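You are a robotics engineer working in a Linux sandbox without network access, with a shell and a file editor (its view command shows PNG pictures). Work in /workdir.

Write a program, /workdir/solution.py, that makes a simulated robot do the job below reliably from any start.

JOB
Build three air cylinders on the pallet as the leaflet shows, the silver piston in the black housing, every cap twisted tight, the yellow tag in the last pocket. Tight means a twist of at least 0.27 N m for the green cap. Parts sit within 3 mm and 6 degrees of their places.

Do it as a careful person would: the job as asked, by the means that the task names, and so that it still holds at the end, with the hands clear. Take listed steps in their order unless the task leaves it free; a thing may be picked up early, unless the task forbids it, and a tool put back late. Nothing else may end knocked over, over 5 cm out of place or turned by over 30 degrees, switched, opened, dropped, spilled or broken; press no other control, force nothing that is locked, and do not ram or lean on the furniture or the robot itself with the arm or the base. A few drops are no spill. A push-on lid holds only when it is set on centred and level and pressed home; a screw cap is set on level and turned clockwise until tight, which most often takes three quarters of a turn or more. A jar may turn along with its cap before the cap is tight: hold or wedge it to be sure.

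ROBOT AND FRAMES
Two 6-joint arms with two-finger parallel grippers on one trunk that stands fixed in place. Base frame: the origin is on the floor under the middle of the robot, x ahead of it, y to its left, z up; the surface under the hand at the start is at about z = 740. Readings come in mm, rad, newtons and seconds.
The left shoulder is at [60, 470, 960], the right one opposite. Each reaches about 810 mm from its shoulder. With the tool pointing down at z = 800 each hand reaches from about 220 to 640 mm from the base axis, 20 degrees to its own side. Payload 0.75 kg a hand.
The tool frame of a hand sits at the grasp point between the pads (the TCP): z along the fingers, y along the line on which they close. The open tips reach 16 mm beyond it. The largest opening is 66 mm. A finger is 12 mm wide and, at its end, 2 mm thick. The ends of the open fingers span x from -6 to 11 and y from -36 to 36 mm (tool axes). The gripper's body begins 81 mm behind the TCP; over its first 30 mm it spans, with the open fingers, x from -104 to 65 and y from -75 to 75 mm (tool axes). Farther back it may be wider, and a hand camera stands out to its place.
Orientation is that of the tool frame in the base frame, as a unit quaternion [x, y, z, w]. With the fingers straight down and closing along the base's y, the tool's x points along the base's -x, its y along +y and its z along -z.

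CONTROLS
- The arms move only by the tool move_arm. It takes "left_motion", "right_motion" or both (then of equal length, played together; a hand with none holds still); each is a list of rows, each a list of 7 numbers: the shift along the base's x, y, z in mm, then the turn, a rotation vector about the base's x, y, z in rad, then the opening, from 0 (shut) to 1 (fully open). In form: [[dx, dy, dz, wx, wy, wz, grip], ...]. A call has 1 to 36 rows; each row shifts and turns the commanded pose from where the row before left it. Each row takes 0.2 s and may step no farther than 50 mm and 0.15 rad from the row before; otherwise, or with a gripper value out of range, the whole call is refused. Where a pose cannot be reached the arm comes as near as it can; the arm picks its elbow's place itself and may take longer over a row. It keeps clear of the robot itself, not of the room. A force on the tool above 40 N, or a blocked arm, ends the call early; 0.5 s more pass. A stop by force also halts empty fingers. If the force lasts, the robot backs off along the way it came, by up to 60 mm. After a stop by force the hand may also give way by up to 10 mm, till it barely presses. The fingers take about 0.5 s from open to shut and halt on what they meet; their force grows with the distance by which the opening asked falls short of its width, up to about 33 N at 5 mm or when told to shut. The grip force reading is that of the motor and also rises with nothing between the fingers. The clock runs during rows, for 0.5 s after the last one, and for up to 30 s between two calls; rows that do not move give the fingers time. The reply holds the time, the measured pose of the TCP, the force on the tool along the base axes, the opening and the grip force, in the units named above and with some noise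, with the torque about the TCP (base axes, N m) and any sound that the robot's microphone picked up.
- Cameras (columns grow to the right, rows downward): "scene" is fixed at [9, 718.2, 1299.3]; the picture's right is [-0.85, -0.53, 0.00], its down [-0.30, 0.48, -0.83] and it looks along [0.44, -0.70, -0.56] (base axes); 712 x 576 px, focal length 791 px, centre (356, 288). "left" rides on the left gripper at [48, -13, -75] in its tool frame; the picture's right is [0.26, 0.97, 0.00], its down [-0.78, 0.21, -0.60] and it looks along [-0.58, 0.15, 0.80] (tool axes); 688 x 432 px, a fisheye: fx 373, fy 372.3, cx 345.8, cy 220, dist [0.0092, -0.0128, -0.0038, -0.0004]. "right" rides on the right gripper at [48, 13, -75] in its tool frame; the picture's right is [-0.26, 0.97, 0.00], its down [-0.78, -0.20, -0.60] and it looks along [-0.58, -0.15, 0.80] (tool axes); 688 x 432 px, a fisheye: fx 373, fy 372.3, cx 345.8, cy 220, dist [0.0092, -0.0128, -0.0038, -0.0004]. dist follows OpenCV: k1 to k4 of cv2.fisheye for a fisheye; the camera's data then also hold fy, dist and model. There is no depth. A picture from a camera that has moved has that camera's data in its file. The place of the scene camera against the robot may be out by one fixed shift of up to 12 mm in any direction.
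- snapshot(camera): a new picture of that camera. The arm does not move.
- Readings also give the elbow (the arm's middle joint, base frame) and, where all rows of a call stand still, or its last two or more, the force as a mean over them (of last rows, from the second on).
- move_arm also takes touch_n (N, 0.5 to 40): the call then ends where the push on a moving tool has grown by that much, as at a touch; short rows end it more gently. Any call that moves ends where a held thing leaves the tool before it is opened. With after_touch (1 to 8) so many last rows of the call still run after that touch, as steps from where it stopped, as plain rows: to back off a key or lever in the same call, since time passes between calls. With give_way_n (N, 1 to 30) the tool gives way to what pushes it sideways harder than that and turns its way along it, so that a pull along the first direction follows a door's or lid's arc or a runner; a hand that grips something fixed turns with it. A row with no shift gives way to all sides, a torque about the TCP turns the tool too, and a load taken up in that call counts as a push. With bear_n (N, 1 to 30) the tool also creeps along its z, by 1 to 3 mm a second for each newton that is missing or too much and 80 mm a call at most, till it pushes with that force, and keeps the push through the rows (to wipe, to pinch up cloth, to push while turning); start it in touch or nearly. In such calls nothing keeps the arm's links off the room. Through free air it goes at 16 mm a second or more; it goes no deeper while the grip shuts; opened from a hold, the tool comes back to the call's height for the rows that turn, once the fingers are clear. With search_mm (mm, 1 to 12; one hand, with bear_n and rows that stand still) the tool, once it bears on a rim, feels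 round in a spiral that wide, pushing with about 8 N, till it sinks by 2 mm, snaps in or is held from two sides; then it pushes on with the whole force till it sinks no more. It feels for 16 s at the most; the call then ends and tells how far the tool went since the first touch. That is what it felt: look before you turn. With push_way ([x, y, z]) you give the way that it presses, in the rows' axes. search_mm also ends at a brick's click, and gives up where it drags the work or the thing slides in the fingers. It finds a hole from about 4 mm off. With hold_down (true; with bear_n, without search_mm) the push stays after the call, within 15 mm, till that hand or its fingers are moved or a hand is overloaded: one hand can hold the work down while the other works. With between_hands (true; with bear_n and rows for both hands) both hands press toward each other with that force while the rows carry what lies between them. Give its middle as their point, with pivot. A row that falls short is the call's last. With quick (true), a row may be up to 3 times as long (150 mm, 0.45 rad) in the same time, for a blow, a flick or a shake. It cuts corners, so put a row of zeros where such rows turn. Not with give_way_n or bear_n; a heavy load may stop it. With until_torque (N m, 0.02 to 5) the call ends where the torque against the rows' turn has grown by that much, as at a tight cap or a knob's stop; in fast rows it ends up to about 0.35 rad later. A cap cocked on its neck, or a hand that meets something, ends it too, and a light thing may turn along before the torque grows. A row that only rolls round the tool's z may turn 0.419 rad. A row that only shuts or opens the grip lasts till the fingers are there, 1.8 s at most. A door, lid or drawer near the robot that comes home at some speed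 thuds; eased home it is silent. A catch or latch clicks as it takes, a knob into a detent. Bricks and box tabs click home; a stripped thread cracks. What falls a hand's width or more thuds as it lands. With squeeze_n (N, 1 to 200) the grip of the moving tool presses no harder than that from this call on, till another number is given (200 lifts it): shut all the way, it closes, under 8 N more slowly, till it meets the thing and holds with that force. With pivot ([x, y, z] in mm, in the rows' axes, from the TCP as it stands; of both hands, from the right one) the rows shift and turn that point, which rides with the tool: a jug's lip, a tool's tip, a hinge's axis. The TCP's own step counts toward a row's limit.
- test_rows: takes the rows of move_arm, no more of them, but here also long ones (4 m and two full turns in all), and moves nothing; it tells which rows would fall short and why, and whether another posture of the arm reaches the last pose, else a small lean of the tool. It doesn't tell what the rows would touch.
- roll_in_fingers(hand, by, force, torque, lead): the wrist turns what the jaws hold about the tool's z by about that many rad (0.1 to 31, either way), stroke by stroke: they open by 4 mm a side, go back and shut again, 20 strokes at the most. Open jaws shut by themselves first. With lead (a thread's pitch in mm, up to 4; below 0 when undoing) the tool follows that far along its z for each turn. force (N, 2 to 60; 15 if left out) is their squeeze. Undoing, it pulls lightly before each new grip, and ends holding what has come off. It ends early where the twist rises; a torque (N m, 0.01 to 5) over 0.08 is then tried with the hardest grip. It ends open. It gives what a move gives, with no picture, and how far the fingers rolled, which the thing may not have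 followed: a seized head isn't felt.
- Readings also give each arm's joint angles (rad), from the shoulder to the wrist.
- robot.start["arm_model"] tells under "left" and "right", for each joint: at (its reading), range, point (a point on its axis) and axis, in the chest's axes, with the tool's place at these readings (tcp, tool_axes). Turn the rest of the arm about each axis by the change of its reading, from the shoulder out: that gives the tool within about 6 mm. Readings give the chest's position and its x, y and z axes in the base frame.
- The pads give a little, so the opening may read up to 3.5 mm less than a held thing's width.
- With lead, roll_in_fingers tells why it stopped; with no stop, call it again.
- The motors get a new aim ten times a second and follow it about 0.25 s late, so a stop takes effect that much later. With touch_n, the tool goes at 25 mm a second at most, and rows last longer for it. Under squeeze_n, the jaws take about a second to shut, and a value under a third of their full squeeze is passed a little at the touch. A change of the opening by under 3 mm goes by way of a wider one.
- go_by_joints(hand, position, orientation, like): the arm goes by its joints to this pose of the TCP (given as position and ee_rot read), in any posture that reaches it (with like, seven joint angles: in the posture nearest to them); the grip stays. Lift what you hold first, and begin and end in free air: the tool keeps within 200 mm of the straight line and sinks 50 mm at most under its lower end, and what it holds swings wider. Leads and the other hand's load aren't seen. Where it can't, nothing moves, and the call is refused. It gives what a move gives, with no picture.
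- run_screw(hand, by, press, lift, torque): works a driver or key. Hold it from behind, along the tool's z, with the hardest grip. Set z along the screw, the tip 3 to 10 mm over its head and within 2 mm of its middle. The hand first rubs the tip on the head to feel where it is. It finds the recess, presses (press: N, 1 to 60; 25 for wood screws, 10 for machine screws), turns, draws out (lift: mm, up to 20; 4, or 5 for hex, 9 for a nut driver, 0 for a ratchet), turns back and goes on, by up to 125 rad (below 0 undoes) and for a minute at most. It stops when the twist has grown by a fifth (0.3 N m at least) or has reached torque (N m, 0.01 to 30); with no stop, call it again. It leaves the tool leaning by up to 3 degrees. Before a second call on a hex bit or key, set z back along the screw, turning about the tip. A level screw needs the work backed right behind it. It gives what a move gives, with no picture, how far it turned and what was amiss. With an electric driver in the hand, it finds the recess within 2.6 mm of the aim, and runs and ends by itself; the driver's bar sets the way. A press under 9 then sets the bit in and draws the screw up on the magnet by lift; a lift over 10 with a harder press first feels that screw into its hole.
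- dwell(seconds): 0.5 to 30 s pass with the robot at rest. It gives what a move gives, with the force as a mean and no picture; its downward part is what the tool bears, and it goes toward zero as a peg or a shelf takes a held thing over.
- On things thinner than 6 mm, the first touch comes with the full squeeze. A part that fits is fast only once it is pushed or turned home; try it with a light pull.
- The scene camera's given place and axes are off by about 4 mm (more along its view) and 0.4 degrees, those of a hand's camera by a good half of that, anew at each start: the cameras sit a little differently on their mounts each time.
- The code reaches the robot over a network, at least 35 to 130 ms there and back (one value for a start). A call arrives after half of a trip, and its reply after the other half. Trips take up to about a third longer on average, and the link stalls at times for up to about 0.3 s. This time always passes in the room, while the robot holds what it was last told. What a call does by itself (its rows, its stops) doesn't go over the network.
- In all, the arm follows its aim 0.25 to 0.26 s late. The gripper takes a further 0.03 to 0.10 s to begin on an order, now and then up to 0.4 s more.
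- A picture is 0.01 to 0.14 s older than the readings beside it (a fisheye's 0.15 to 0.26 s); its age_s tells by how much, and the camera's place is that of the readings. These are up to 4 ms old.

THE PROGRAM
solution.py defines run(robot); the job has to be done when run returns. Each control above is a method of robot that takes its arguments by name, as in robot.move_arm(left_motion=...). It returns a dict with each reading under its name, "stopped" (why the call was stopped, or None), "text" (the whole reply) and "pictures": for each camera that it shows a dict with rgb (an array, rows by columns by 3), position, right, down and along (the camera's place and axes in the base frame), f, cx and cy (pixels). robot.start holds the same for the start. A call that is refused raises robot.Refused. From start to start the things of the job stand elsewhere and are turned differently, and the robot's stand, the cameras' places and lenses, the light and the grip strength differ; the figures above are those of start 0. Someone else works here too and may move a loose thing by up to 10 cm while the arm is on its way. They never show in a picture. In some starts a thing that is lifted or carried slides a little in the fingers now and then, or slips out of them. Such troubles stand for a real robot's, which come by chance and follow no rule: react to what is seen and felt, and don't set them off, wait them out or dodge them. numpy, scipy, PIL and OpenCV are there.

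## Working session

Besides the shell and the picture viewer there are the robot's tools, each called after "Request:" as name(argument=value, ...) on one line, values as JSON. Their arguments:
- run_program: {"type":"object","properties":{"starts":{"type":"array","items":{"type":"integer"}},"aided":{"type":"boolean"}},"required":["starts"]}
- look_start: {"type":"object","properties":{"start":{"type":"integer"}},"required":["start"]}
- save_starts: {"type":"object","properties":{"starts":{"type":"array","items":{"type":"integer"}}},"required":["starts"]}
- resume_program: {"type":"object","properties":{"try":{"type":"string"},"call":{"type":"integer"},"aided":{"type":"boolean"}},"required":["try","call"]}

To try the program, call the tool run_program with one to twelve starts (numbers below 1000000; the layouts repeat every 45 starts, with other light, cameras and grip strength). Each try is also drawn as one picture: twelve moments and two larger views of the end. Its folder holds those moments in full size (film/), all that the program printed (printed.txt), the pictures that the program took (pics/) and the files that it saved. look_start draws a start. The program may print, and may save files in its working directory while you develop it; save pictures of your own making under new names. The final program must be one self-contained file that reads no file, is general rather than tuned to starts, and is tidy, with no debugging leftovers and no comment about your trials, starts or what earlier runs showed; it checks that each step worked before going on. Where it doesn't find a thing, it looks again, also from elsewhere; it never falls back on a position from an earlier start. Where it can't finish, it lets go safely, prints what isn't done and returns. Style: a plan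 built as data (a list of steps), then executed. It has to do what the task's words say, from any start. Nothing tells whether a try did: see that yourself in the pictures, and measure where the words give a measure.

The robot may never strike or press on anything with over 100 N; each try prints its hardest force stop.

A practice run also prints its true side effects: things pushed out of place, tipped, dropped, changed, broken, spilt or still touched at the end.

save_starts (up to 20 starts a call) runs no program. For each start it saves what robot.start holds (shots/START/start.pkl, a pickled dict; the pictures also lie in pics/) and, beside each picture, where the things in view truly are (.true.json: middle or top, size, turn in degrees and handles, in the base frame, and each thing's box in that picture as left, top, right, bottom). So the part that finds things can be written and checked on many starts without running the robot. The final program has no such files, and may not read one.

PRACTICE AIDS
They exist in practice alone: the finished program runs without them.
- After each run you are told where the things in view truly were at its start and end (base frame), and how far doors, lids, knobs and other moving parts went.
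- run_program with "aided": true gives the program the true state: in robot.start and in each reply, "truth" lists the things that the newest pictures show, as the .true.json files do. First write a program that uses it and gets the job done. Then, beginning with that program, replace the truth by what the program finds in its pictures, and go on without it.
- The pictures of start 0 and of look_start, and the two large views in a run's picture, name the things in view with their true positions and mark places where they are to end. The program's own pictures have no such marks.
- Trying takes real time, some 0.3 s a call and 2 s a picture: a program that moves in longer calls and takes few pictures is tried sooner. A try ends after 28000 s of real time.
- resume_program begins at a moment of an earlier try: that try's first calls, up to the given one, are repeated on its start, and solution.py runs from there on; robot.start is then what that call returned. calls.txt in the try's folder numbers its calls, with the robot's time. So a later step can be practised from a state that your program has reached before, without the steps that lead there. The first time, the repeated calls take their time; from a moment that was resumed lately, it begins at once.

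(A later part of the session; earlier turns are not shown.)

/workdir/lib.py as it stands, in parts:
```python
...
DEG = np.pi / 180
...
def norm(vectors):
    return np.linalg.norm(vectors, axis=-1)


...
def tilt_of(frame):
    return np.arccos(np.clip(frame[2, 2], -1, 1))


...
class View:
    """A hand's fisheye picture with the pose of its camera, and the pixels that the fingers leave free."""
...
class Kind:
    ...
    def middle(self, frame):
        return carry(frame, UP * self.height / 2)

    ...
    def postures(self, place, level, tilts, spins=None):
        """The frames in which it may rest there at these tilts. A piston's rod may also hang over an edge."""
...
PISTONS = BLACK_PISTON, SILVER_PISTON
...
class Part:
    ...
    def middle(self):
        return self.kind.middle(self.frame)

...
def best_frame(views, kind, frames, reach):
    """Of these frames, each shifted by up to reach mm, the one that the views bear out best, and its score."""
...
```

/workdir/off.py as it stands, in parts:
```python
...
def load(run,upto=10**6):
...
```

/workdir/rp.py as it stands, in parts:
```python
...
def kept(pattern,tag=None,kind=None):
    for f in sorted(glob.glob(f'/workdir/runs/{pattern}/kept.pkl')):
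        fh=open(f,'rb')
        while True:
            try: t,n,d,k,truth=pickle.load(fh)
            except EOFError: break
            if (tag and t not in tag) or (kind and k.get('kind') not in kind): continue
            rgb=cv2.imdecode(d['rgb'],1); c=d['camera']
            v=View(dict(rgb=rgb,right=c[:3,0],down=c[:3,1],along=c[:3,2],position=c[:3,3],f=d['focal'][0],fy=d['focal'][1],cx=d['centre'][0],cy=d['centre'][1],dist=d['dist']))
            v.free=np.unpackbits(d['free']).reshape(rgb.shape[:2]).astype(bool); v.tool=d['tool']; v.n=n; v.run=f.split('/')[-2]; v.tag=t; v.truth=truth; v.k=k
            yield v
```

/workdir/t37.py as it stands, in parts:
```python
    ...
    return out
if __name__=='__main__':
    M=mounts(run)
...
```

Request:
run_program(starts=[34,0,79,45,1024,90,124,169], aided=true)

```text
start 34: the program ran to its end; ended at 261 s after 136 calls; force stops 0; side effects: none; picture: runs/050_start34/film.png
truly, at the start (base frame, mm): assembly pallet middle [435.0, 25.0, 757.0], turned -96.0 degrees; red housing middle [277.0, -11.0, 752.0], turned -105.0 degrees; black piston middle [329.0, -163.0, 764.0], turned -74.0 degrees; bronze spring middle [506.0, -105.0, 748.0], turned 90.0 degrees; black housing middle [282.0, -76.0, 752.0], turned 90.0 degrees; silver piston middle [537.0, -8.0, 750.0], turned 161.0 degrees; bronze spring middle [558.0, -39.0, 748.0], turned -112.0 degrees; silver housing middle [307.0, 79.0, 752.0], turned 173.0 degrees; black piston middle [533.0, -226.0, 744.0], turned 160.0 degrees; bronze spring middle [547.0, 138.0, 748.0], turned 60.0 degrees; yellow data tag middle [239.0, 79.0, 749.0], turned -87.0 degrees; green cap middle [334.0, 174.0, 765.0], turned -82.0 degrees; green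 cap middle [405.0, 184.0, 765.0], turned -82.0 degrees; green cap middle [477.0, 194.0, 765.0], turned -82.0 degrees; cap holder middle [405.0, 184.0, 752.0], turned -82.0 degrees; piston holder middle [389.0, -153.0, 750.0], turned -93.0 degrees
truly, at the end (base frame, mm): assembly pallet middle [435.0, 25.0, 757.0], turned -96.0 degrees; red housing middle [476.0, 81.0, 783.0], turned -87.0 degrees; black piston middle [329.0, -163.0, 764.0], turned -74.0 degrees; bronze spring middle [506.0, -105.0, 748.0], turned 90.0 degrees; black housing middle [282.0, -76.0, 752.0], turned 90.0 degrees; silver piston middle [537.0, -8.0, 750.0], turned 161.0 degrees; bronze spring middle [558.0, -39.0, 748.0], turned -112.0 degrees; silver housing middle [307.0, 79.0, 752.0], turned 173.0 degrees; black piston middle [475.0, 81.0, 784.0], turned -118.0 degrees; bronze spring middle [547.0, 138.0, 748.0], turned 60.0 degrees; yellow data tag middle [239.0, 79.0, 749.0], turned -87.0 degrees; green cap middle [334.0, 174.0, 765.0], turned -82.0 degrees; green cap middle [405.0, 184.0, 765.0], turned -82.0 degrees; green cap middle [477.0, 194.0, 765.0], turned -82.0 degrees; cap holder middle [405.0, 184.0, 752.0], turned -82.0 degrees; piston holder middle [389.0, -153.0, 750.0], turned -93.0 degrees
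fit the black piston (back left pocket): the black piston is no longer under the hand

start 0: the program ran to its end; ended at 283 s after 158 calls; force stops 0; side effects: none; picture: runs/050_start0/film.png
truly, at the start (base frame, mm): assembly pallet middle [409.0, 147.0, 757.0], turned -174.0 degrees; red housing middle [250.0, 102.0, 752.0], turned -1.0 degrees; black piston middle [398.0, -125.0, 744.0], turned -157.0 degrees; bronze spring middle [274.0, -1.0, 748.0], turned 20.0 degrees; black housing middle [208.0, 31.0, 752.0], turned -128.0 degrees; silver piston middle [364.0, -82.0, 764.0], turned -18.0 degrees; bronze spring middle [276.0, 161.0, 748.0], turned 18.0 degrees; silver housing middle [481.0, 17.0, 752.0], turned -8.0 degrees; black piston middle [245.0, 205.0, 750.0], turned -169.0 degrees; bronze spring middle [334.0, 22.0, 748.0], turned -30.0 degrees; yellow data tag middle [235.0, 280.0, 749.0], turned -121.0 degrees; green cap middle [353.0, 301.0, 765.0], turned -98.0 degrees; green cap middle [424.0, 290.0, 765.0], turned -98.0 degrees; green cap middle [496.0, 280.0, 765.0], turned -98.0 degrees; piston holder middle [310.0, -60.0, 750.0], turned -91.0 degrees; cap holder middle [424.0, 290.0, 752.0], turned -98.0 degrees
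truly, at the end (base frame, mm): assembly pallet middle [409.0, 147.0, 757.0], turned -174.0 degrees; red housing middle [471.0, 118.0, 783.0], turned 49.0 degrees; black piston middle [472.0, 118.0, 784.0], turned -92.0 degrees; bronze spring middle [274.0, -1.0, 748.0], turned 20.0 degrees; black housing middle [208.0, 31.0, 752.0], turned -128.0 degrees; silver piston middle [364.0, -82.0, 764.0], turned -18.0 degrees; bronze spring middle [276.0, 161.0, 748.0], turned 18.0 degrees; silver housing middle [481.0, 17.0, 752.0], turned -8.0 degrees; black piston middle [245.0, 205.0, 750.0], turned -169.0 degrees; bronze spring middle [334.0, 22.0, 748.0], turned -30.0 degrees; yellow data tag middle [235.0, 280.0, 749.0], turned -121.0 degrees; green cap middle [353.0, 301.0, 765.0], turned -98.0 degrees; green cap middle [424.0, 290.0, 765.0], turned -98.0 degrees; green cap middle [496.0, 280.0, 765.0], turned -98.0 degrees; piston holder middle [310.0, -60.0, 750.0], turned -91.0 degrees; cap holder middle [424.0, 290.0, 752.0], turned -98.0 degrees
fit the red housing (back left pocket): the red housing is no longer under the hand
fit the red housing (back left pocket): no red housing could be taken where one had been seen

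start 79: the program ran to its end; ended at 256 s after 137 calls; force stops 0; side effects: none; picture: runs/050_start79/film.png
truly, at the start (base frame, mm): assembly pallet middle [435.0, 26.0, 757.0], turned -96.0 degrees; red housing middle [277.0, -10.0, 752.0], turned -105.0 degrees; black piston middle [329.0, -163.0, 764.0], turned -74.0 degrees; bronze spring middle [506.0, -105.0, 748.0], turned 90.0 degrees; black housing middle [282.0, -76.0, 752.0], turned 90.0 degrees; silver piston middle [537.0, -8.0, 750.0], turned 161.0 degrees; bronze spring middle [558.0, -39.0, 748.0], turned -112.0 degrees; silver housing middle [307.0, 79.0, 752.0], turned 173.0 degrees; black piston middle [533.0, -225.0, 744.0], turned 160.0 degrees; bronze spring middle [547.0, 138.0, 748.0], turned 60.0 degrees; yellow data tag middle [239.0, 79.0, 749.0], turned -87.0 degrees; green cap middle [334.0, 174.0, 765.0], turned -82.0 degrees; green cap middle [405.0, 184.0, 765.0], turned -82.0 degrees; green cap middle [477.0, 194.0, 765.0], turned -82.0 degrees; piston holder middle [389.0, -153.0, 750.0], turned -93.0 degrees; cap holder middle [405.0, 184.0, 752.0], turned -82.0 degrees
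truly, at the end (base frame, mm): assembly pallet middle [435.0, 26.0, 757.0], turned -96.0 degrees; red housing middle [477.0, 80.0, 783.0], turned -105.0 degrees; black piston middle [329.0, -163.0, 764.0], turned -74.0 degrees; bronze spring middle [506.0, -105.0, 748.0], turned 90.0 degrees; black housing middle [282.0, -76.0, 752.0], turned 90.0 degrees; silver piston middle [537.0, -8.0, 750.0], turned 161.0 degrees; bronze spring middle [558.0, -39.0, 748.0], turned -112.0 degrees; silver housing middle [307.0, 79.0, 752.0], turned 173.0 degrees; black piston middle [477.0, 79.0, 784.0], turned 110.0 degrees; bronze spring middle [547.0, 138.0, 748.0], turned 60.0 degrees; yellow data tag middle [239.0, 79.0, 749.0], turned -87.0 degrees; green cap middle [334.0, 174.0, 765.0], turned -82.0 degrees; green cap middle [405.0, 184.0, 765.0], turned -82.0 degrees; green cap middle [477.0, 194.0, 765.0], turned -82.0 degrees; piston holder middle [389.0, -153.0, 750.0], turned -93.0 degrees; cap holder middle [405.0, 184.0, 752.0], turned -82.0 degrees

start 45: the program ran to its end; ended at 251 s after 138 calls; force stops 0; side effects: none; picture: runs/050_start45/film.png
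truly, at the start (base frame, mm): assembly pallet middle [409.0, 147.0, 757.0], turned -174.0 degrees; red housing middle [250.0, 102.0, 752.0], turned -1.0 degrees; black piston middle [398.0, -125.0, 744.0], turned -157.0 degrees; bronze spring middle [274.0, -1.0, 748.0], turned 20.0 degrees; black housing middle [208.0, 31.0, 752.0], turned -128.0 degrees; silver piston middle [364.0, -82.0, 764.0], turned -18.0 degrees; bronze spring middle [276.0, 161.0, 748.0], turned 18.0 degrees; silver housing middle [481.0, 17.0, 752.0], turned -8.0 degrees; black piston middle [245.0, 205.0, 750.0], turned -169.0 degrees; bronze spring middle [334.0, 22.0, 748.0], turned -30.0 degrees; yellow data tag middle [235.0, 280.0, 749.0], turned -121.0 degrees; green cap middle [353.0, 301.0, 765.0], turned -98.0 degrees; green cap middle [424.0, 290.0, 765.0], turned -98.0 degrees; green cap middle [496.0, 280.0, 765.0], turned -98.0 degrees; piston holder middle [310.0, -60.0, 750.0], turned -91.0 degrees; cap holder middle [424.0, 290.0, 752.0], turned -98.0 degrees
truly, at the end (base frame, mm): assembly pallet middle [409.0, 147.0, 757.0], turned -174.0 degrees; red housing middle [472.0, 117.0, 783.0], turned 45.0 degrees; black piston middle [471.0, 118.0, 784.0], turned -10.0 degrees; bronze spring middle [318.0, -14.0, 748.0], turned 21.0 degrees; black housing middle [208.0, 31.0, 752.0], turned -128.0 degrees; silver piston middle [364.0, -82.0, 764.0], turned -18.0 degrees; bronze spring middle [276.0, 161.0, 748.0], turned 18.0 degrees; silver housing middle [481.0, 17.0, 752.0], turned -8.0 degrees; black piston middle [245.0, 205.0, 750.0], turned -169.0 degrees; bronze spring middle [334.0, 22.0, 748.0], turned -30.0 degrees; yellow data tag middle [235.0, 280.0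, 749.0], turned -121.0 degrees; green cap middle [353.0, 301.0, 765.0], turned -98.0 degrees; green cap middle [424.0, 290.0, 765.0], turned -98.0 degrees; green cap middle [496.0, 280.0, 765.0], turned -98.0 degrees; piston holder middle [310.0, -60.0, 750.0], turned -91.0 degrees; red t-shirt middle [433.0, 468.0, 764.0]

start 1024: the program ran to its end; ended at 224 s after 118 calls; force stops 0; side effects: none; picture: runs/050_start1024/film.png
truly, at the start (base frame, mm): assembly pallet middle [435.0, 26.0, 757.0], turned -96.0 degrees; red housing middle [277.0, -10.0, 752.0], turned -105.0 degrees; black piston middle [329.0, -163.0, 764.0], turned -74.0 degrees; bronze spring middle [506.0, -105.0, 748.0], turned 90.0 degrees; black housing middle [282.0, -76.0, 752.0], turned 90.0 degrees; silver piston middle [537.0, -8.0, 750.0], turned 161.0 degrees; bronze spring middle [558.0, -39.0, 748.0], turned -112.0 degrees; silver housing middle [307.0, 79.0, 752.0], turned 173.0 degrees; black piston middle [533.0, -225.0, 744.0], turned 160.0 degrees; bronze spring middle [547.0, 138.0, 748.0], turned 60.0 degrees; yellow data tag middle [239.0, 79.0, 749.0], turned -87.0 degrees; green cap middle [334.0, 174.0, 765.0], turned -82.0 degrees; green cap middle [405.0, 184.0, 765.0], turned -82.0 degrees; green cap middle [477.0, 194.0, 765.0], turned -82.0 degrees; piston holder middle [389.0, -153.0, 750.0], turned -93.0 degrees; cap holder middle [405.0, 184.0, 752.0], turned -82.0 degrees
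truly, at the end (base frame, mm): assembly pallet middle [434.0, 26.0, 757.0], turned -96.0 degrees; red housing middle [475.0, 82.0, 783.0], turned -90.0 degrees; black piston middle [329.0, -163.0, 764.0], turned -74.0 degrees; bronze spring middle [506.0, -105.0, 748.0], turned 90.0 degrees; black housing middle [282.0, -76.0, 752.0], turned 90.0 degrees; silver piston middle [537.0, -8.0, 750.0], turned 161.0 degrees; bronze spring middle [558.0, -39.0, 748.0], turned -112.0 degrees; silver housing middle [307.0, 79.0, 752.0], turned 173.0 degrees; black piston middle [475.0, 81.0, 784.0], turned 126.0 degrees; bronze spring middle [547.0, 138.0, 748.0], turned 60.0 degrees; yellow data tag middle [239.0, 79.0, 749.0], turned -87.0 degrees; green cap middle [334.0, 174.0, 765.0], turned -82.0 degrees; green cap middle [405.0, 184.0, 765.0], turned -82.0 degrees; green cap middle [477.0, 194.0, 765.0], turned -82.0 degrees; piston holder middle [389.0, -153.0, 750.0], turned -93.0 degrees; cap holder middle [405.0, 184.0, 752.0], turned -82.0 degrees

start 90: the program ran to its end; ended at 226 s after 122 calls; force stops 0; side effects: none; picture: runs/050_start90/film.png
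truly, at the start (base frame, mm): assembly pallet middle [409.0, 147.0, 757.0], turned -174.0 degrees; red housing middle [250.0, 102.0, 752.0], turned -1.0 degrees; black piston middle [398.0, -125.0, 744.0], turned -157.0 degrees; bronze spring middle [274.0, -1.0, 748.0], turned 20.0 degrees; black housing middle [208.0, 31.0, 752.0], turned -128.0 degrees; silver piston middle [364.0, -82.0, 764.0], turned -18.0 degrees; bronze spring middle [276.0, 161.0, 748.0], turned 18.0 degrees; silver housing middle [481.0, 17.0, 752.0], turned -8.0 degrees; black piston middle [245.0, 205.0, 750.0], turned -169.0 degrees; bronze spring middle [334.0, 22.0, 748.0], turned -30.0 degrees; yellow data tag middle [235.0, 280.0, 749.0], turned -121.0 degrees; green cap middle [353.0, 301.0, 765.0], turned -98.0 degrees; green cap middle [424.0, 290.0, 765.0], turned -98.0 degrees; green cap middle [496.0, 280.0, 765.0], turned -98.0 degrees; piston holder middle [310.0, -60.0, 750.0], turned -91.0 degrees; cap holder middle [424.0, 290.0, 752.0], turned -98.0 degrees
truly, at the end (base frame, mm): assembly pallet middle [409.0, 147.0, 757.0], turned -174.0 degrees; red housing middle [471.0, 118.0, 783.0], turned 44.0 degrees; black piston middle [471.0, 119.0, 784.0], turned 4.0 degrees; bronze spring middle [274.0, -1.0, 748.0], turned 20.0 degrees; black housing middle [208.0, 31.0, 752.0], turned -128.0 degrees; silver piston middle [364.0, -82.0, 764.0], turned -18.0 degrees; bronze spring middle [276.0, 161.0, 748.0], turned 18.0 degrees; silver housing middle [481.0, 17.0, 752.0], turned -8.0 degrees; black piston middle [245.0, 205.0, 750.0], turned -169.0 degrees; bronze spring middle [334.0, 22.0, 748.0], turned -30.0 degrees; yellow data tag middle [235.0, 280.0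, 749.0], turned -121.0 degrees; green cap middle [353.0, 301.0, 765.0], turned -98.0 degrees; green cap middle [424.0, 290.0, 765.0], turned -98.0 degrees; green cap middle [496.0, 280.0, 765.0], turned -98.0 degrees; piston holder middle [310.0, -60.0, 750.0], turned -91.0 degrees; cap holder middle [424.0, 290.0, 752.0], turned -98.0 degrees

start 124: the program ran to its end; ended at 269 s after 145 calls; force stops 0; side effects: none; picture: runs/050_start124/film.png
truly, at the start (base frame, mm): assembly pallet middle [435.0, 26.0, 757.0], turned -96.0 degrees; red housing middle [277.0, -10.0, 752.0], turned -105.0 degrees; black piston middle [329.0, -163.0, 764.0], turned -74.0 degrees; bronze spring middle [506.0, -105.0, 748.0], turned 90.0 degrees; black housing middle [282.0, -76.0, 752.0], turned 90.0 degrees; silver piston middle [537.0, -8.0, 750.0], turned 161.0 degrees; bronze spring middle [558.0, -39.0, 748.0], turned -112.0 degrees; silver housing middle [307.0, 79.0, 752.0], turned 173.0 degrees; black piston middle [533.0, -225.0, 744.0], turned 160.0 degrees; bronze spring middle [547.0, 138.0, 748.0], turned 60.0 degrees; yellow data tag middle [239.0, 79.0, 749.0], turned -87.0 degrees; green cap middle [334.0, 174.0, 765.0], turned -82.0 degrees; green cap middle [405.0, 184.0, 765.0], turned -82.0 degrees; green cap middle [477.0, 194.0, 765.0], turned -82.0 degrees; cap holder middle [405.0, 184.0, 752.0], turned -82.0 degrees; piston holder middle [389.0, -153.0, 750.0], turned -93.0 degrees
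truly, at the end (base frame, mm): assembly pallet middle [435.0, 26.0, 757.0], turned -96.0 degrees; red housing middle [477.0, 80.0, 783.0], turned -89.0 degrees; black piston middle [329.0, -163.0, 764.0], turned -74.0 degrees; bronze spring middle [506.0, -105.0, 748.0], turned 90.0 degrees; black housing middle [282.0, -76.0, 752.0], turned 90.0 degrees; silver piston middle [537.0, -8.0, 750.0], turned 161.0 degrees; bronze spring middle [558.0, -39.0, 748.0], turned -112.0 degrees; silver housing middle [307.0, 79.0, 752.0], turned 173.0 degrees; black piston middle [476.0, 80.0, 784.0], turned 128.0 degrees; bronze spring middle [547.0, 138.0, 748.0], turned 60.0 degrees; yellow data tag middle [239.0, 79.0, 749.0], turned -87.0 degrees; green cap middle [334.0, 174.0, 765.0], turned -82.0 degrees; green cap middle [405.0, 184.0, 765.0], turned -82.0 degrees; green cap middle [477.0, 194.0, 765.0], turned -82.0 degrees; cap holder middle [405.0, 184.0, 752.0], turned -82.0 degrees; piston holder middle [389.0, -153.0, 750.0], turned -93.0 degrees
fit the black piston (back left pocket): no black piston could be taken where one had been seen

start 169: the program ran to its end; ended at 303 s after 164 calls; force stops 0; side effects: none; picture: runs/050_start169/film.png
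truly, at the start (base frame, mm): assembly pallet middle [435.0, 25.0, 757.0], turned -96.0 degrees; red housing middle [277.0, -11.0, 752.0], turned -105.0 degrees; black piston middle [329.0, -163.0, 764.0], turned -74.0 degrees; bronze spring middle [506.0, -105.0, 748.0], turned 90.0 degrees; black housing middle [282.0, -76.0, 752.0], turned 90.0 degrees; silver piston middle [537.0, -8.0, 750.0], turned 161.0 degrees; bronze spring middle [558.0, -39.0, 748.0], turned -112.0 degrees; silver housing middle [307.0, 79.0, 752.0], turned 173.0 degrees; black piston middle [533.0, -226.0, 744.0], turned 160.0 degrees; bronze spring middle [547.0, 138.0, 748.0], turned 60.0 degrees; yellow data tag middle [239.0, 79.0, 749.0], turned -87.0 degrees; green cap middle [334.0, 174.0, 765.0], turned -82.0 degrees; green cap middle [405.0, 184.0, 765.0], turned -82.0 degrees; green cap middle [477.0, 194.0, 765.0], turned -82.0 degrees; piston holder middle [389.0, -153.0, 750.0], turned -93.0 degrees; cap holder middle [405.0, 184.0, 752.0], turned -82.0 degrees
truly, at the end (base frame, mm): assembly pallet middle [435.0, 25.0, 757.0], turned -96.0 degrees; red housing middle [476.0, 80.0, 783.0], turned -105.0 degrees; black piston middle [329.0, -163.0, 764.0], turned -74.0 degrees; bronze spring middle [506.0, -105.0, 748.0], turned 90.0 degrees; black housing middle [282.0, -76.0, 752.0], turned 90.0 degrees; silver piston middle [537.0, -8.0, 750.0], turned 161.0 degrees; bronze spring middle [558.0, -39.0, 748.0], turned -112.0 degrees; silver housing middle [307.0, 79.0, 752.0], turned 173.0 degrees; black piston middle [475.0, 81.0, 784.0], turned 117.0 degrees; bronze spring middle [547.0, 138.0, 748.0], turned 60.0 degrees; yellow data tag middle [239.0, 79.0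, 749.0], turned -87.0 degrees; green cap middle [334.0, 174.0, 765.0], turned -82.0 degrees; green cap middle [405.0, 184.0, 765.0], turned -82.0 degrees; green cap middle [477.0, 194.0, 765.0], turned -82.0 degrees; piston holder middle [389.0, -153.0, 750.0], turned -93.0 degrees; cap holder middle [405.0, 184.0, 752.0], turned -82.0 degrees
fit the black piston (back left pocket): no black piston could be taken where one had been seen
```

```bash
cd /workdir && for r in runs/049_*; do echo "== $r"; grep -E "VARIANT|OVERHANG|PUSHED" $r/log.txt; sed -n '/===== fit the black piston/,$p' $r/log.txt | grep -E "plan|sight|pick error|shut|SETBACK|set down|RESULT|GAVE|done|^  black piston" | cut -c1-170 | head -40; done
```

```text
== runs/049_*grep: runs/049_*/log.txt: No such file or directory
sed: can't read runs/049_*/log.txt: No such file or directory
```

```bash
cd /workdir && for r in runs/050_*; do echo "== $r"; grep -E "VARIANT|PUSHED" $r/log.txt; sed -n '/===== fit the black piston/,$p' $r/log.txt | grep -E "plan|sight|pick error|shut|SETBACK|set down|GAVE|^  black piston" | sed 's/black piston/bp/g' | cut -c1-150 | head -22; done
```

```text
== runs/050_start0
VARIANT {'hang': 6}
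PUSHED black piston [396, -125, 744] y-158.0 t124 | silver piston [364, -82, 764] y-18.0 t0
91 plan bp 29.0 right [ 93.17 -10.   -90.   -10.  ] [267.  84. 740.]
 sight bp 0.71 [ 391.02 -125.36  744.07] [-1.62  2.1   0.24] 124 bp [396, -125, 744] y-158.0 t124
94 plan bp 25.4 right [ 90.02  10.   120.    10.  ] [267.  84. 740.]
 sight bp 0.64 [ 390.65 -127.83  744.07] [ 0.   -1.96  0.  ] 124 bp [396, -125, 744] y-158.0 t124
102  pick error [ 0.18  0.65 -0.73] opening 38.5
103  shut 17.9 [3.1  0.06 7.32]
108  set down [ 0.05 -0.36 -0.53] tilt 124 [0.9 0.8 7.2]
113 plan bp 14.8 right [121.22  40.   -60.   -40.  ] [402.  30. 740.]
 sight bp 0.74 [270.76  78.52 746.69] [ 4.88 -7.31  0.  ] 108 bp [272, 80, 747] y-137.0 t109
115 plan bp 25.7 left [ -59.81  -30.   -120.     60.  ] [231. 129. 740.]
 sight bp 0.61 [270.71  82.54 746.69] [0.   4.06 0.36] 108 bp [272, 80, 747] y-137.0 t109
123  pick error [ 0.68  0.71 -0.4 ] opening 16.6
124  shut 6.5 [16.79  0.08 16.3 ]
129  set down [ 0.77 -0.82  2.01] tilt 22 [-4.3  8.8  8.2]
134 plan bp 1.0 left [-0.  0. -0.  0.] None
 sight bp 0.75 [400.59  26.91 750.5 ] [ 3.25 -3.25  0.  ] 0 bp [403, 25, 750] y-96.0 t0
142  pick error [-0.14  0.81 -1.56] opening 19.6
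143  shut 6.6 [ 5.02 -0.06 29.32]
== runs/050_start1024
VARIANT {}
54 plan bp 24.3 right [-90.   0. 150.  -0.] [330. -15. 740.]
 sight bp 0.60 [ 536.4  -223.22  750.5 ] [-1.62  2.44  6.43] 0 bp [533, -225, 744] y160.0 t124
57 plan bp 5.8 right [75. 40. 30. 40.] None
 sight bp 0.70 [ 538.72 -227.16  744.07] [ 2.44 -3.59 -6.43] 124 bp [533, -225, 744] y160.0 t124
65  pick error [ 0.55 -0.32  0.84] opening 40.2
66  shut 18.2 [ 2.69  0.02 10.82]
71  set down [ 1.46  0.11 -0.75] tilt 123 [-3.7 -8.4  6.2]
76 plan bp 19.5 right [-29.89  40.   -90.   -40.  ] [276.   3. 740.]
 sight bp 0.74 [329.27 -12.73 746.69] [-2.44  3.25  0.  ] 108 bp [324, -11, 747] y47.0 t109
83  pick error [ 0.48 -0.17  0.4 ] opening 29.0
84  shut 6.8 [-8.39  0.12 19.16]
89  set down [1.92 1.3  0.52] tilt 28 [-3.4 -7.5  8.4]
94 plan bp 0.6 left [-15. -10.  90. -10.] None
 sight bp 0.75 [277.78   4.14 750.5 ] [1.62 7.31 0.  ] 0 bp [273, 5, 750] y33.0 t0
102  pick error [-0.2   0.35 -0.5 ] opening 19.6
103  shut 6.7 [-0.44 -0.   29.92]
== runs/050_start124
VARIANT {}
56 plan bp 24.3 right [-90.   0. 150.  -0.] [330. -15. 740.]
 sight bp 0.57 [ 537.07 -222.58  750.5 ] [0.   3.25 6.43] 0 bp [533, -225, 744] y160.0 t124
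  bp [ 333.87 -162.63  764.5 ] tilt 0 0.87 
  bp [ 536.81 -226.52  744.07] tilt 124 0.50
80 SETBACK no bp could be taken where one had been seen
80 plan bp 24.3 right [ 90.   0. -30.   0.] [330. -15. 740.]
 sight bp 0.71 [ 538.43 -227.67  744.07] [ 1.62 -1.15  0.  ] 124 bp [533, -225, 744] y160.0 t124
87  pick error [ 0.15 -0.38  0.28] opening 39.1
88  shut 18.5 [ 2.03 -0.09  7.3 ]
93  set down [ 1.68  0.53 -1.21] tilt 126 [-0.1 -2.7  6.6]
98 plan bp 19.8 right [-29.97  40.   -90.   -40.  ] [276.   3. 740.]
 sight bp 0.74 [330.46 -13.77 746.69] [-1.62  2.44  0.  ] 108 bp [324, -13, 747] y46.0 t109
108  pick error [-0.74 -0.33  0.52] opening 29.3
109  shut 6.7 [-8.75  0.14 19.72]
114  set down [1.24 0.57 0.84] tilt 27 [-3.  -9.2 10.7]
119 plan bp 0.5 left [-15. -10.  90. -10.] None
 sight bp 0.76 [276.97   4.33 750.5 ] [ 0.81  7.31 -0.  ] 0 bp [272, 5, 750] y26.0 t0
127  pick error [0.3  0.08 0.88] opening 20.4
128  shut 6.8 [ 0.3   0.04 31.25]
== runs/050_start169
VARIANT {'hang': 6}
PUSHED black piston [530, -225, 744] y158.0 t124
61 plan bp 24.3 right [-90.22   0.   150.     0.  ] [330. -15. 740.]
 sight bp 0.63 [ 534.06 -222.69  750.5 ] [-3.25  4.06  6.44] 0 bp [530, -225, 744] y158.0 t124
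64 plan bp 5.7 right [-30.  40.  30.  40.] None
 sight bp 0.62 [ 535.97 -227.41  744.07] [ 1.62 -5.21 -6.43] 124 bp [530, -225, 744] y158.0 t124
66 plan bp 26.3 right [-91.29   0.   150.     0.  ] [330. -15. 740.]
 sight bp 0.62 [ 534.43 -221.89  750.5 ] [-0.81  5.69  6.54] 0 bp [530, -225, 744] y158.0 t124
73  pick error [0.65 0.3  1.41] opening 20.8
74  shut 0.3 [ 3.21 -0.15 36.5 ]
  bp [ 333.   -163.31  764.5 ] tilt 0 0.86 
  bp [ 536.15 -227.36  744.07] tilt 124 0.49
100 SETBACK no bp could be taken where one had been seen
100 plan bp 24.3 right [ 90.   0. -30.   0.] [330. -15. 740.]
 sight bp 0.71 [ 536.96 -227.69  744.07] [ 0.81 -0.34  0.  ] 124 bp [532, -225, 744] y159.0 t124
108  pick error [ 0.2  -0.94  0.6 ] opening 38.8
109  shut 17.9 [ 1.66 -0.01  7.67]
114  set down [ 1.51  1.52 -1.24] tilt 125 [2.6 2.8 6.4]
119 plan bp 20.1 right [-30.05  40.   -90.   -40.  ] [276.   3. 740.]
 sight bp 0.71 [330.33 -12.88 746.69] [-1.62  3.25  0.  ] 108 bp [324, -13, 747] y48.0 t108
126  pick error [0.51 1.05 1.77] opening 28.6
127  shut 6.3 [-8.68  0.14 20.23]
132  set down [ 0.49 -0.48 -2.7 ] tilt 27 [-3.1 -5.9  5.1]
137 plan bp 0.5 left [-15. -10.  90. -10.] None
== runs/050_start34
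VARIANT {}
60 plan bp 24.3 right [-90.   0.  30.  -0.] [267.   3. 740.]
 sight bp 0.61 [ 536.35 -222.06  750.5 ] [-0.81  4.88  6.43] 0 bp [533, -226, 744] y160.0 t124
63 plan bp 5.7 right [-30.  40.  30.  40.] None
 sight bp 0.62 [ 537.27 -227.46  744.07] [ 0.48 -6.07 -6.43] 124 bp [533, -226, 744] y160.0 t124
65 plan bp 26.3 right [-85.18   0.    30.    -0.  ] [267.   3. 740.]
 sight bp 0.61 [ 536.5  -222.48  750.5 ] [-1.62  5.69  6.49] 0 bp [533, -226, 744] y160.0 t124
69 SETBACK the bp is no longer under the hand
69 plan bp 5.7 right [-30.  40.  30.  40.] None
 sight bp 0.62 [ 537.96 -227.8   744.07] [ 1.29 -4.44 -6.45] 124 bp [533, -226, 744] y160.0 t124
71 plan bp 24.9 right [  95.37    0.   -150.      0.  ] [267.   3. 740.]
 sight bp 0.72 [ 536.97 -227.49  744.07] [-0.81  0.48  0.1 ] 124 bp [533, -226, 744] y160.0 t124
78  pick error [-0.09  0.13  0.37] opening 39.1
79  shut 17.7 [ 2.53 -0.07  7.36]
84  set down [-0.19  1.42 -1.96] tilt 125 [-0.7 -3.6  3.2]
89 plan bp 15.5 left [  31.93  -30.   -150.     50.  ] [267.   3. 740.]
 sight bp 0.62 [267.39   3.35 746.69] [2.44 1.62 0.  ] 108 bp [263, 5, 747] y-71.0 t109
98  pick error [ 0.7  -1.35  1.66] opening 29.9
99  shut 6.6 [15.86  0.08 17.44]
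104  set down [-0.57 -1.21  0.58] tilt 31 [-7.7 10.   8.9]
109 plan bp 1.3 left [ -0. -10.  90. -10.] None
 sight bp 0.75 [268.8    4.08 750.5 ] [-4.06 -2.44  0.  ] 0 bp [264, 5, 750] y154.0 t0
116  pick error [-0.37  1.06  1.33] opening 20.6
== runs/050_start45
VARIANT {}
52 plan bp 25.7 right [ 90.  10. 120.  10.] [267.  84. 740.]
 sight bp 0.65 [ 390.82 -126.51  744.07] [-2.44 -3.59  0.  ] 124 bp [398, -125, 744] y-157.0 t124
60  pick error [0.23 0.1  0.11] opening 38.0
61  shut 18.0 [2.31 0.27 8.26]
66  set down [ 1.94 -0.16 -1.56] tilt 126 [ -5.7 -14.7   6.5]
71 plan bp 14.8 right [122.1  40.  -60.  -40. ] [402.  30. 740.]
 sight bp 0.75 [271.37  79.6  746.69] [ 5.69 -6.5   0.  ] 108 bp [274, 80, 747] y-137.0 t109
73 plan bp 24.0 left [-60.   0. -60.  -0.] [267.  84. 740.]
 sight bp 0.72 [272.12  82.88 746.69] [0.81 3.25 0.37] 108 bp [274, 80, 747] y-137.0 t109
76 plan bp 17.2 right [120.  40. -60. -40.] [402.  30. 740.]
 sight bp 0.74 [271.08  79.36 746.69] [-0.81 -3.25  0.27] 108 bp [274, 80, 747] y-137.0 t109
85  pick error [0.62 0.34 0.27] opening 26.9
86  shut 6.9 [-9.67  0.01 16.8 ]
91  set down [-0.29  1.27 -0.52] tilt 109 [-4.4 -9.2  7.7]
96 plan bp 14.2 right [120.08  40.   -60.   -40.  ] [402.  30. 740.]
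 sight bp 0.72 [267.78  84.87 746.69] [0.81 0.81 0.  ] 108 bp [270, 85, 747] y-137.0 t109
103  pick error [1.   0.77 0.02] opening 27.7
104  shut 6.2 [-7.56 -0.09 21.52]
109  set down [-0.88  0.73 -2.52] tilt 21 [-9.4 -8.4  4. ]
114 plan bp 0.2 left [-15.   0. -15.   0.] None
 sight bp 0.75 [404.03  29.46 750.5 ] [ 0.    3.25 -0.  ] 0 bp [406, 28, 750] y-4.0 t0
122  pick error [0.45 0.53 2.09] opening 18.6
== runs/050_start79
VARIANT {'hang': 6}
PUSHED black piston [530, -225, 744] y173.0 t123
73 plan bp 24.3 right [-90.19   0.   -60.    -0.  ] [276.   3. 740.]
 sight bp 0.59 [ 535.23 -226.88  744.07] [-2.44 -0.34  0.18] 124 bp [530, -225, 744] y173.0 t123
81  pick error [-1.12 -0.45 -0.01] opening 39.2
82  shut 17.8 [5.16 0.33 6.9 ]
88  set down [-0.35  0.37 -1.34] tilt 126 [ -6.8 -11.8   7.3]
93 plan bp 19.0 right [-33.42  40.   -90.   -40.  ] [276. 138. 740.]
 sight bp 0.74 [329.58 -13.89 746.69] [-2.44  2.44  0.  ] 108 bp [324, -13, 747] y57.0 t108
100  pick error [-1.   -0.03  0.15] opening 28.9
101  shut 6.3 [-9.45  0.17 20.02]
106  set down [ 1.37  0.26 -1.63] tilt 26 [ -4.1 -10.8   6.9]
111 plan bp 0.6 left [-15. -10.  90. -10.] None
 sight bp 0.76 [277.03 133.97 750.5 ] [0.81 1.62 0.  ] 0 bp [270, 136, 750] y13.0 t0
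120  pick error [0.11 0.   1.06] opening 20.4
121  shut 6.5 [-0.11  0.06 31.34]
== runs/050_start90
VARIANT {'hang': 6}
PUSHED black piston [396, -126, 744] y-148.0 t124 | silver piston [364, -82, 764] y-18.0 t0
61 plan bp 25.9 right [ 92.61   0.   150.     0.  ] [294.  48. 740.]
 sight bp 0.73 [ 388.74 -126.5   744.07] [-2.44  2.1   0.27] 124 bp [396, -126, 744] y-148.0 t124
69  pick error [ 0.08 -1.08 -0.52] opening 37.0
70  shut 17.8 [1.17 0.14 6.56]
75  set down [ 1.18 -2.   -3.82] tilt 126 [ -5.1 -12.4   4.9]
80 plan bp 16.0 right [-27.97 -30.   120.    50.  ] [258.  93. 740.]
 sight bp 0.56 [298.24  45.14 746.69] [ 6.5  -4.06  0.  ] 108 bp [303, 43, 747] y-103.0 t109
86  pick error [2.56 1.93 1.65] opening 28.8
87  shut 6.5 [17.94  0.12 17.19]
92  set down [1.18 1.6  0.78] tilt 29 [-5.4 -8.8  6.7]
97 plan bp 0.1 left [-15.   0. -15.   0.] None
 sight bp 0.75 [260.4  100.55 750.5 ] [-0.81 13.    0.  ] 0 bp [263, 97, 750] y-6.0 t0
105  pick error [-1.58  2.46 -0.34] opening 20.6
106  shut 6.2 [ 2.25 -0.01 30.15]
```

```bash
cd /workdir && cat > t49.py <<'E'
from lib import *
import pickle,glob,sys
def kept(run,tag):
    f=open(run+'/kept.pkl','rb')
    while True:
        try: t,n,d,k,truth=pickle.load(f)
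        except Exception: return
        if t!=tag: continue
        yield n,d,k,truth
def view_of(d):
    c=d['camera']; v=View(dict(rgb=cv2.imdecode(d['rgb'],1),right=c[:3,0],down=c[:3,1],along=c[:3,2],position=c[:3,3],f=d['focal'][0],fy=d['focal'][1],cx=d['centre'][0],cy=d['centre'][1],dist=d['dist']))
    v.free=np.unpackbits(d['free'])[:v.free.size].reshape(v.free.shape).astype(bool); return v
if __name__=='__main__':
  K={k.name:k for k in PISTONS}
  for run in sorted(sum((glob.glob(f'runs/{r}_*') for r in sys.argv[1:]),[])):
    for n,d,k,truth in kept(run,'sight'):
        if k['kind'] not in K: continue
        kind=K[k['kind']]; v=view_of(d); mid=kind.middle(k['frame'])
        T=[t for t in truth or [] if t['name']==kind.name and norm(np.subtract(t['centre'],mid))<25]
        fr=kind.postures(mid,k['level'],kind.tilts)
        like=[f for f in fr if f[:3,2]@k['frame'][:3,2]>0.7]; rest=[f for f in fr if f[:3,2]@k['frame'][:3,2]<=0.7]
        a,fa=best_frame([v],kind,like,13); b,fb=best_frame([v],kind,rest,13)
        if b>a-0.08: print(run[5:],n,kind.name,'believed %.0f: %.2f other %.0f: %.2f'%(tilt_of(k['frame'])/DEG,a,tilt_of(fb)/DEG,b),'true',[t['tilt'] for t in T])
E
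time python t49.py 050 045 044 043
```

```text
Traceback (most recent call last):
  File "/workdir/t49.py", line 16, in <module>
    for n,d,k,truth in kept(run,'sight'):
                       ~~~~^^^^^^^^^^^^^
  File "/workdir/t49.py", line 4, in kept
    f=open(run+'/kept.pkl','rb')
FileNotFoundError: [Errno 2] No such file or directory: 'runs/043_start16/kept.pkl'

real	0m1.796s
user	0m1.780s
sys	0m0.136s
```

```bash
cd /workdir && ls -la runs/04[3457]*/kept.pkl runs/050*/kept.pkl | awk '{print $5,$9}' | tr '\n' ' ' | cut -c1-1500; python - <<'E'
import pickle
f=open('/workdir/runs/050_start34/kept.pkl','rb')
while True:
    try: r=pickle.load(f); print(r[0],r[1],r[3].get('kind'),end='; ')
    except Exception as e: print(repr(e)); break
E
```

```text
37061170 runs/043_start15/kept.pkl 38173403 runs/043_start18/kept.pkl 39964686 runs/043_start25/kept.pkl 38658499 runs/043_start26/kept.pkl 37586420 runs/043_start27/kept.pkl 35954351 runs/043_start33/kept.pkl 36744469 runs/043_start42/kept.pkl 38415865 runs/043_start43/kept.pkl 15783892 runs/044_start13/kept.pkl 37474326 runs/044_start18/kept.pkl 37827866 runs/044_start20/kept.pkl 37208581 runs/044_start21/kept.pkl 36761585 runs/044_start24/kept.pkl 37341136 runs/044_start28/kept.pkl 37979231 runs/044_start3/kept.pkl 38283239 runs/044_start44/kept.pkl 40595706 runs/045_start0/kept.pkl 38588144 runs/045_start11/kept.pkl 35872161 runs/045_start18/kept.pkl 37768210 runs/045_start34/kept.pkl 40721018 runs/045_start4/kept.pkl 38150412 runs/045_start5/kept.pkl 39462574 runs/045_start7/kept.pkl 11854772 runs/047_start26/kept.pkl 12625746 runs/047_start27/kept.pkl 10479713 runs/047_start29/kept.pkl 10724754 runs/047_start31/kept.pkl 10248772 runs/047_start32/kept.pkl 9542942 runs/047_start33/kept.pkl 9880962 runs/047_start35/kept.pkl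 10068805 runs/047_start36/kept.pkl 10214126 runs/047_start37/kept.pkl 12395639 runs/047_start38/kept.pkl 12171560 runs/047_start39/kept.pkl 10643515 runs/047_start40/kept.pkl 6985783 runs/050_start0/kept.pkl 5342763 runs/050_start1024/kept.pkl 5468719 runs/050_start124/kept.pkl 6397677 runs/050_start169/kept.pkl 7250154 runs/050_start34/kept.pkl 6899149 runs/050_start45/kept.pkl 6215126 runs/050_start79/kept.pkl 5376654 runs/050_start90/kept.pkl 
sight 34 red housing; pocket 43 None; held 43 red housing; pocket 48 None; held 48 red housing; check 60 red housing; sight 63 black piston; sight 65 black piston; sight 67 black piston; sight 71 black piston; sight 73 black piston; held 82 black piston; sight 92 black piston; held 102 black piston; sight 111 black piston; pocket 120 None; held 120 black piston; check 133 black piston; EOFError('Ran out of input')
```

```bash
cd /workdir && sed -i "s#    f=open(run+'/kept.pkl','rb')#    if not glob.glob(run+'/kept.pkl'): return\n    f=open(run+'/kept.pkl','rb')#; s/if b>a-0.08/if b>a-0.02/" t49.py && time python t49.py 050 045 044 043 047
```

```text
043_start25 130 silver piston believed 0: 0.00 other 102: 0.00 true []
045_start4 128 silver piston believed 118: 0.34 other 118: 0.41 true [102]
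045_start4 130 silver piston believed 118: 0.26 other 102: 0.43 true [102]
045_start4 132 silver piston believed 101: 0.31 other 118: 0.38 true [102]
047_start39 107 black piston believed 0: 0.50 other 124: 0.53 true [0]
047_start39 110 black piston believed 124: 0.45 other 0: 0.75 true [0]
047_start39 162 black piston believed 0: 0.00 other 108: 0.00 true []
050_start1024 57 black piston believed 124: 0.56 other 0: 0.60 true [124]
050_start1024 59 black piston believed 0: 0.35 other 124: 0.70 true [124]
050_start124 59 black piston believed 124: 0.57 other 0: 0.57 true [124]
050_start169 64 black piston believed 124: 0.62 other 0: 0.63 true [124]
050_start169 66 black piston believed 0: 0.31 other 124: 0.62 true [124]
050_start169 68 black piston believed 125: 0.61 other 0: 0.62 true [124]
050_start34 63 black piston believed 124: 0.59 other 0: 0.61 true [124]
050_start34 65 black piston believed 0: 0.29 other 124: 0.62 true [124]
050_start34 67 black piston believed 125: 0.60 other 0: 0.61 true [124]
050_start34 71 black piston believed 0: 0.31 other 124: 0.62 true [124]
050_start79 76 black piston believed 125: 0.59 other 0: 0.58 true [123]
real	0m50.784s
user	0m51.795s
sys	0m1.786s
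```

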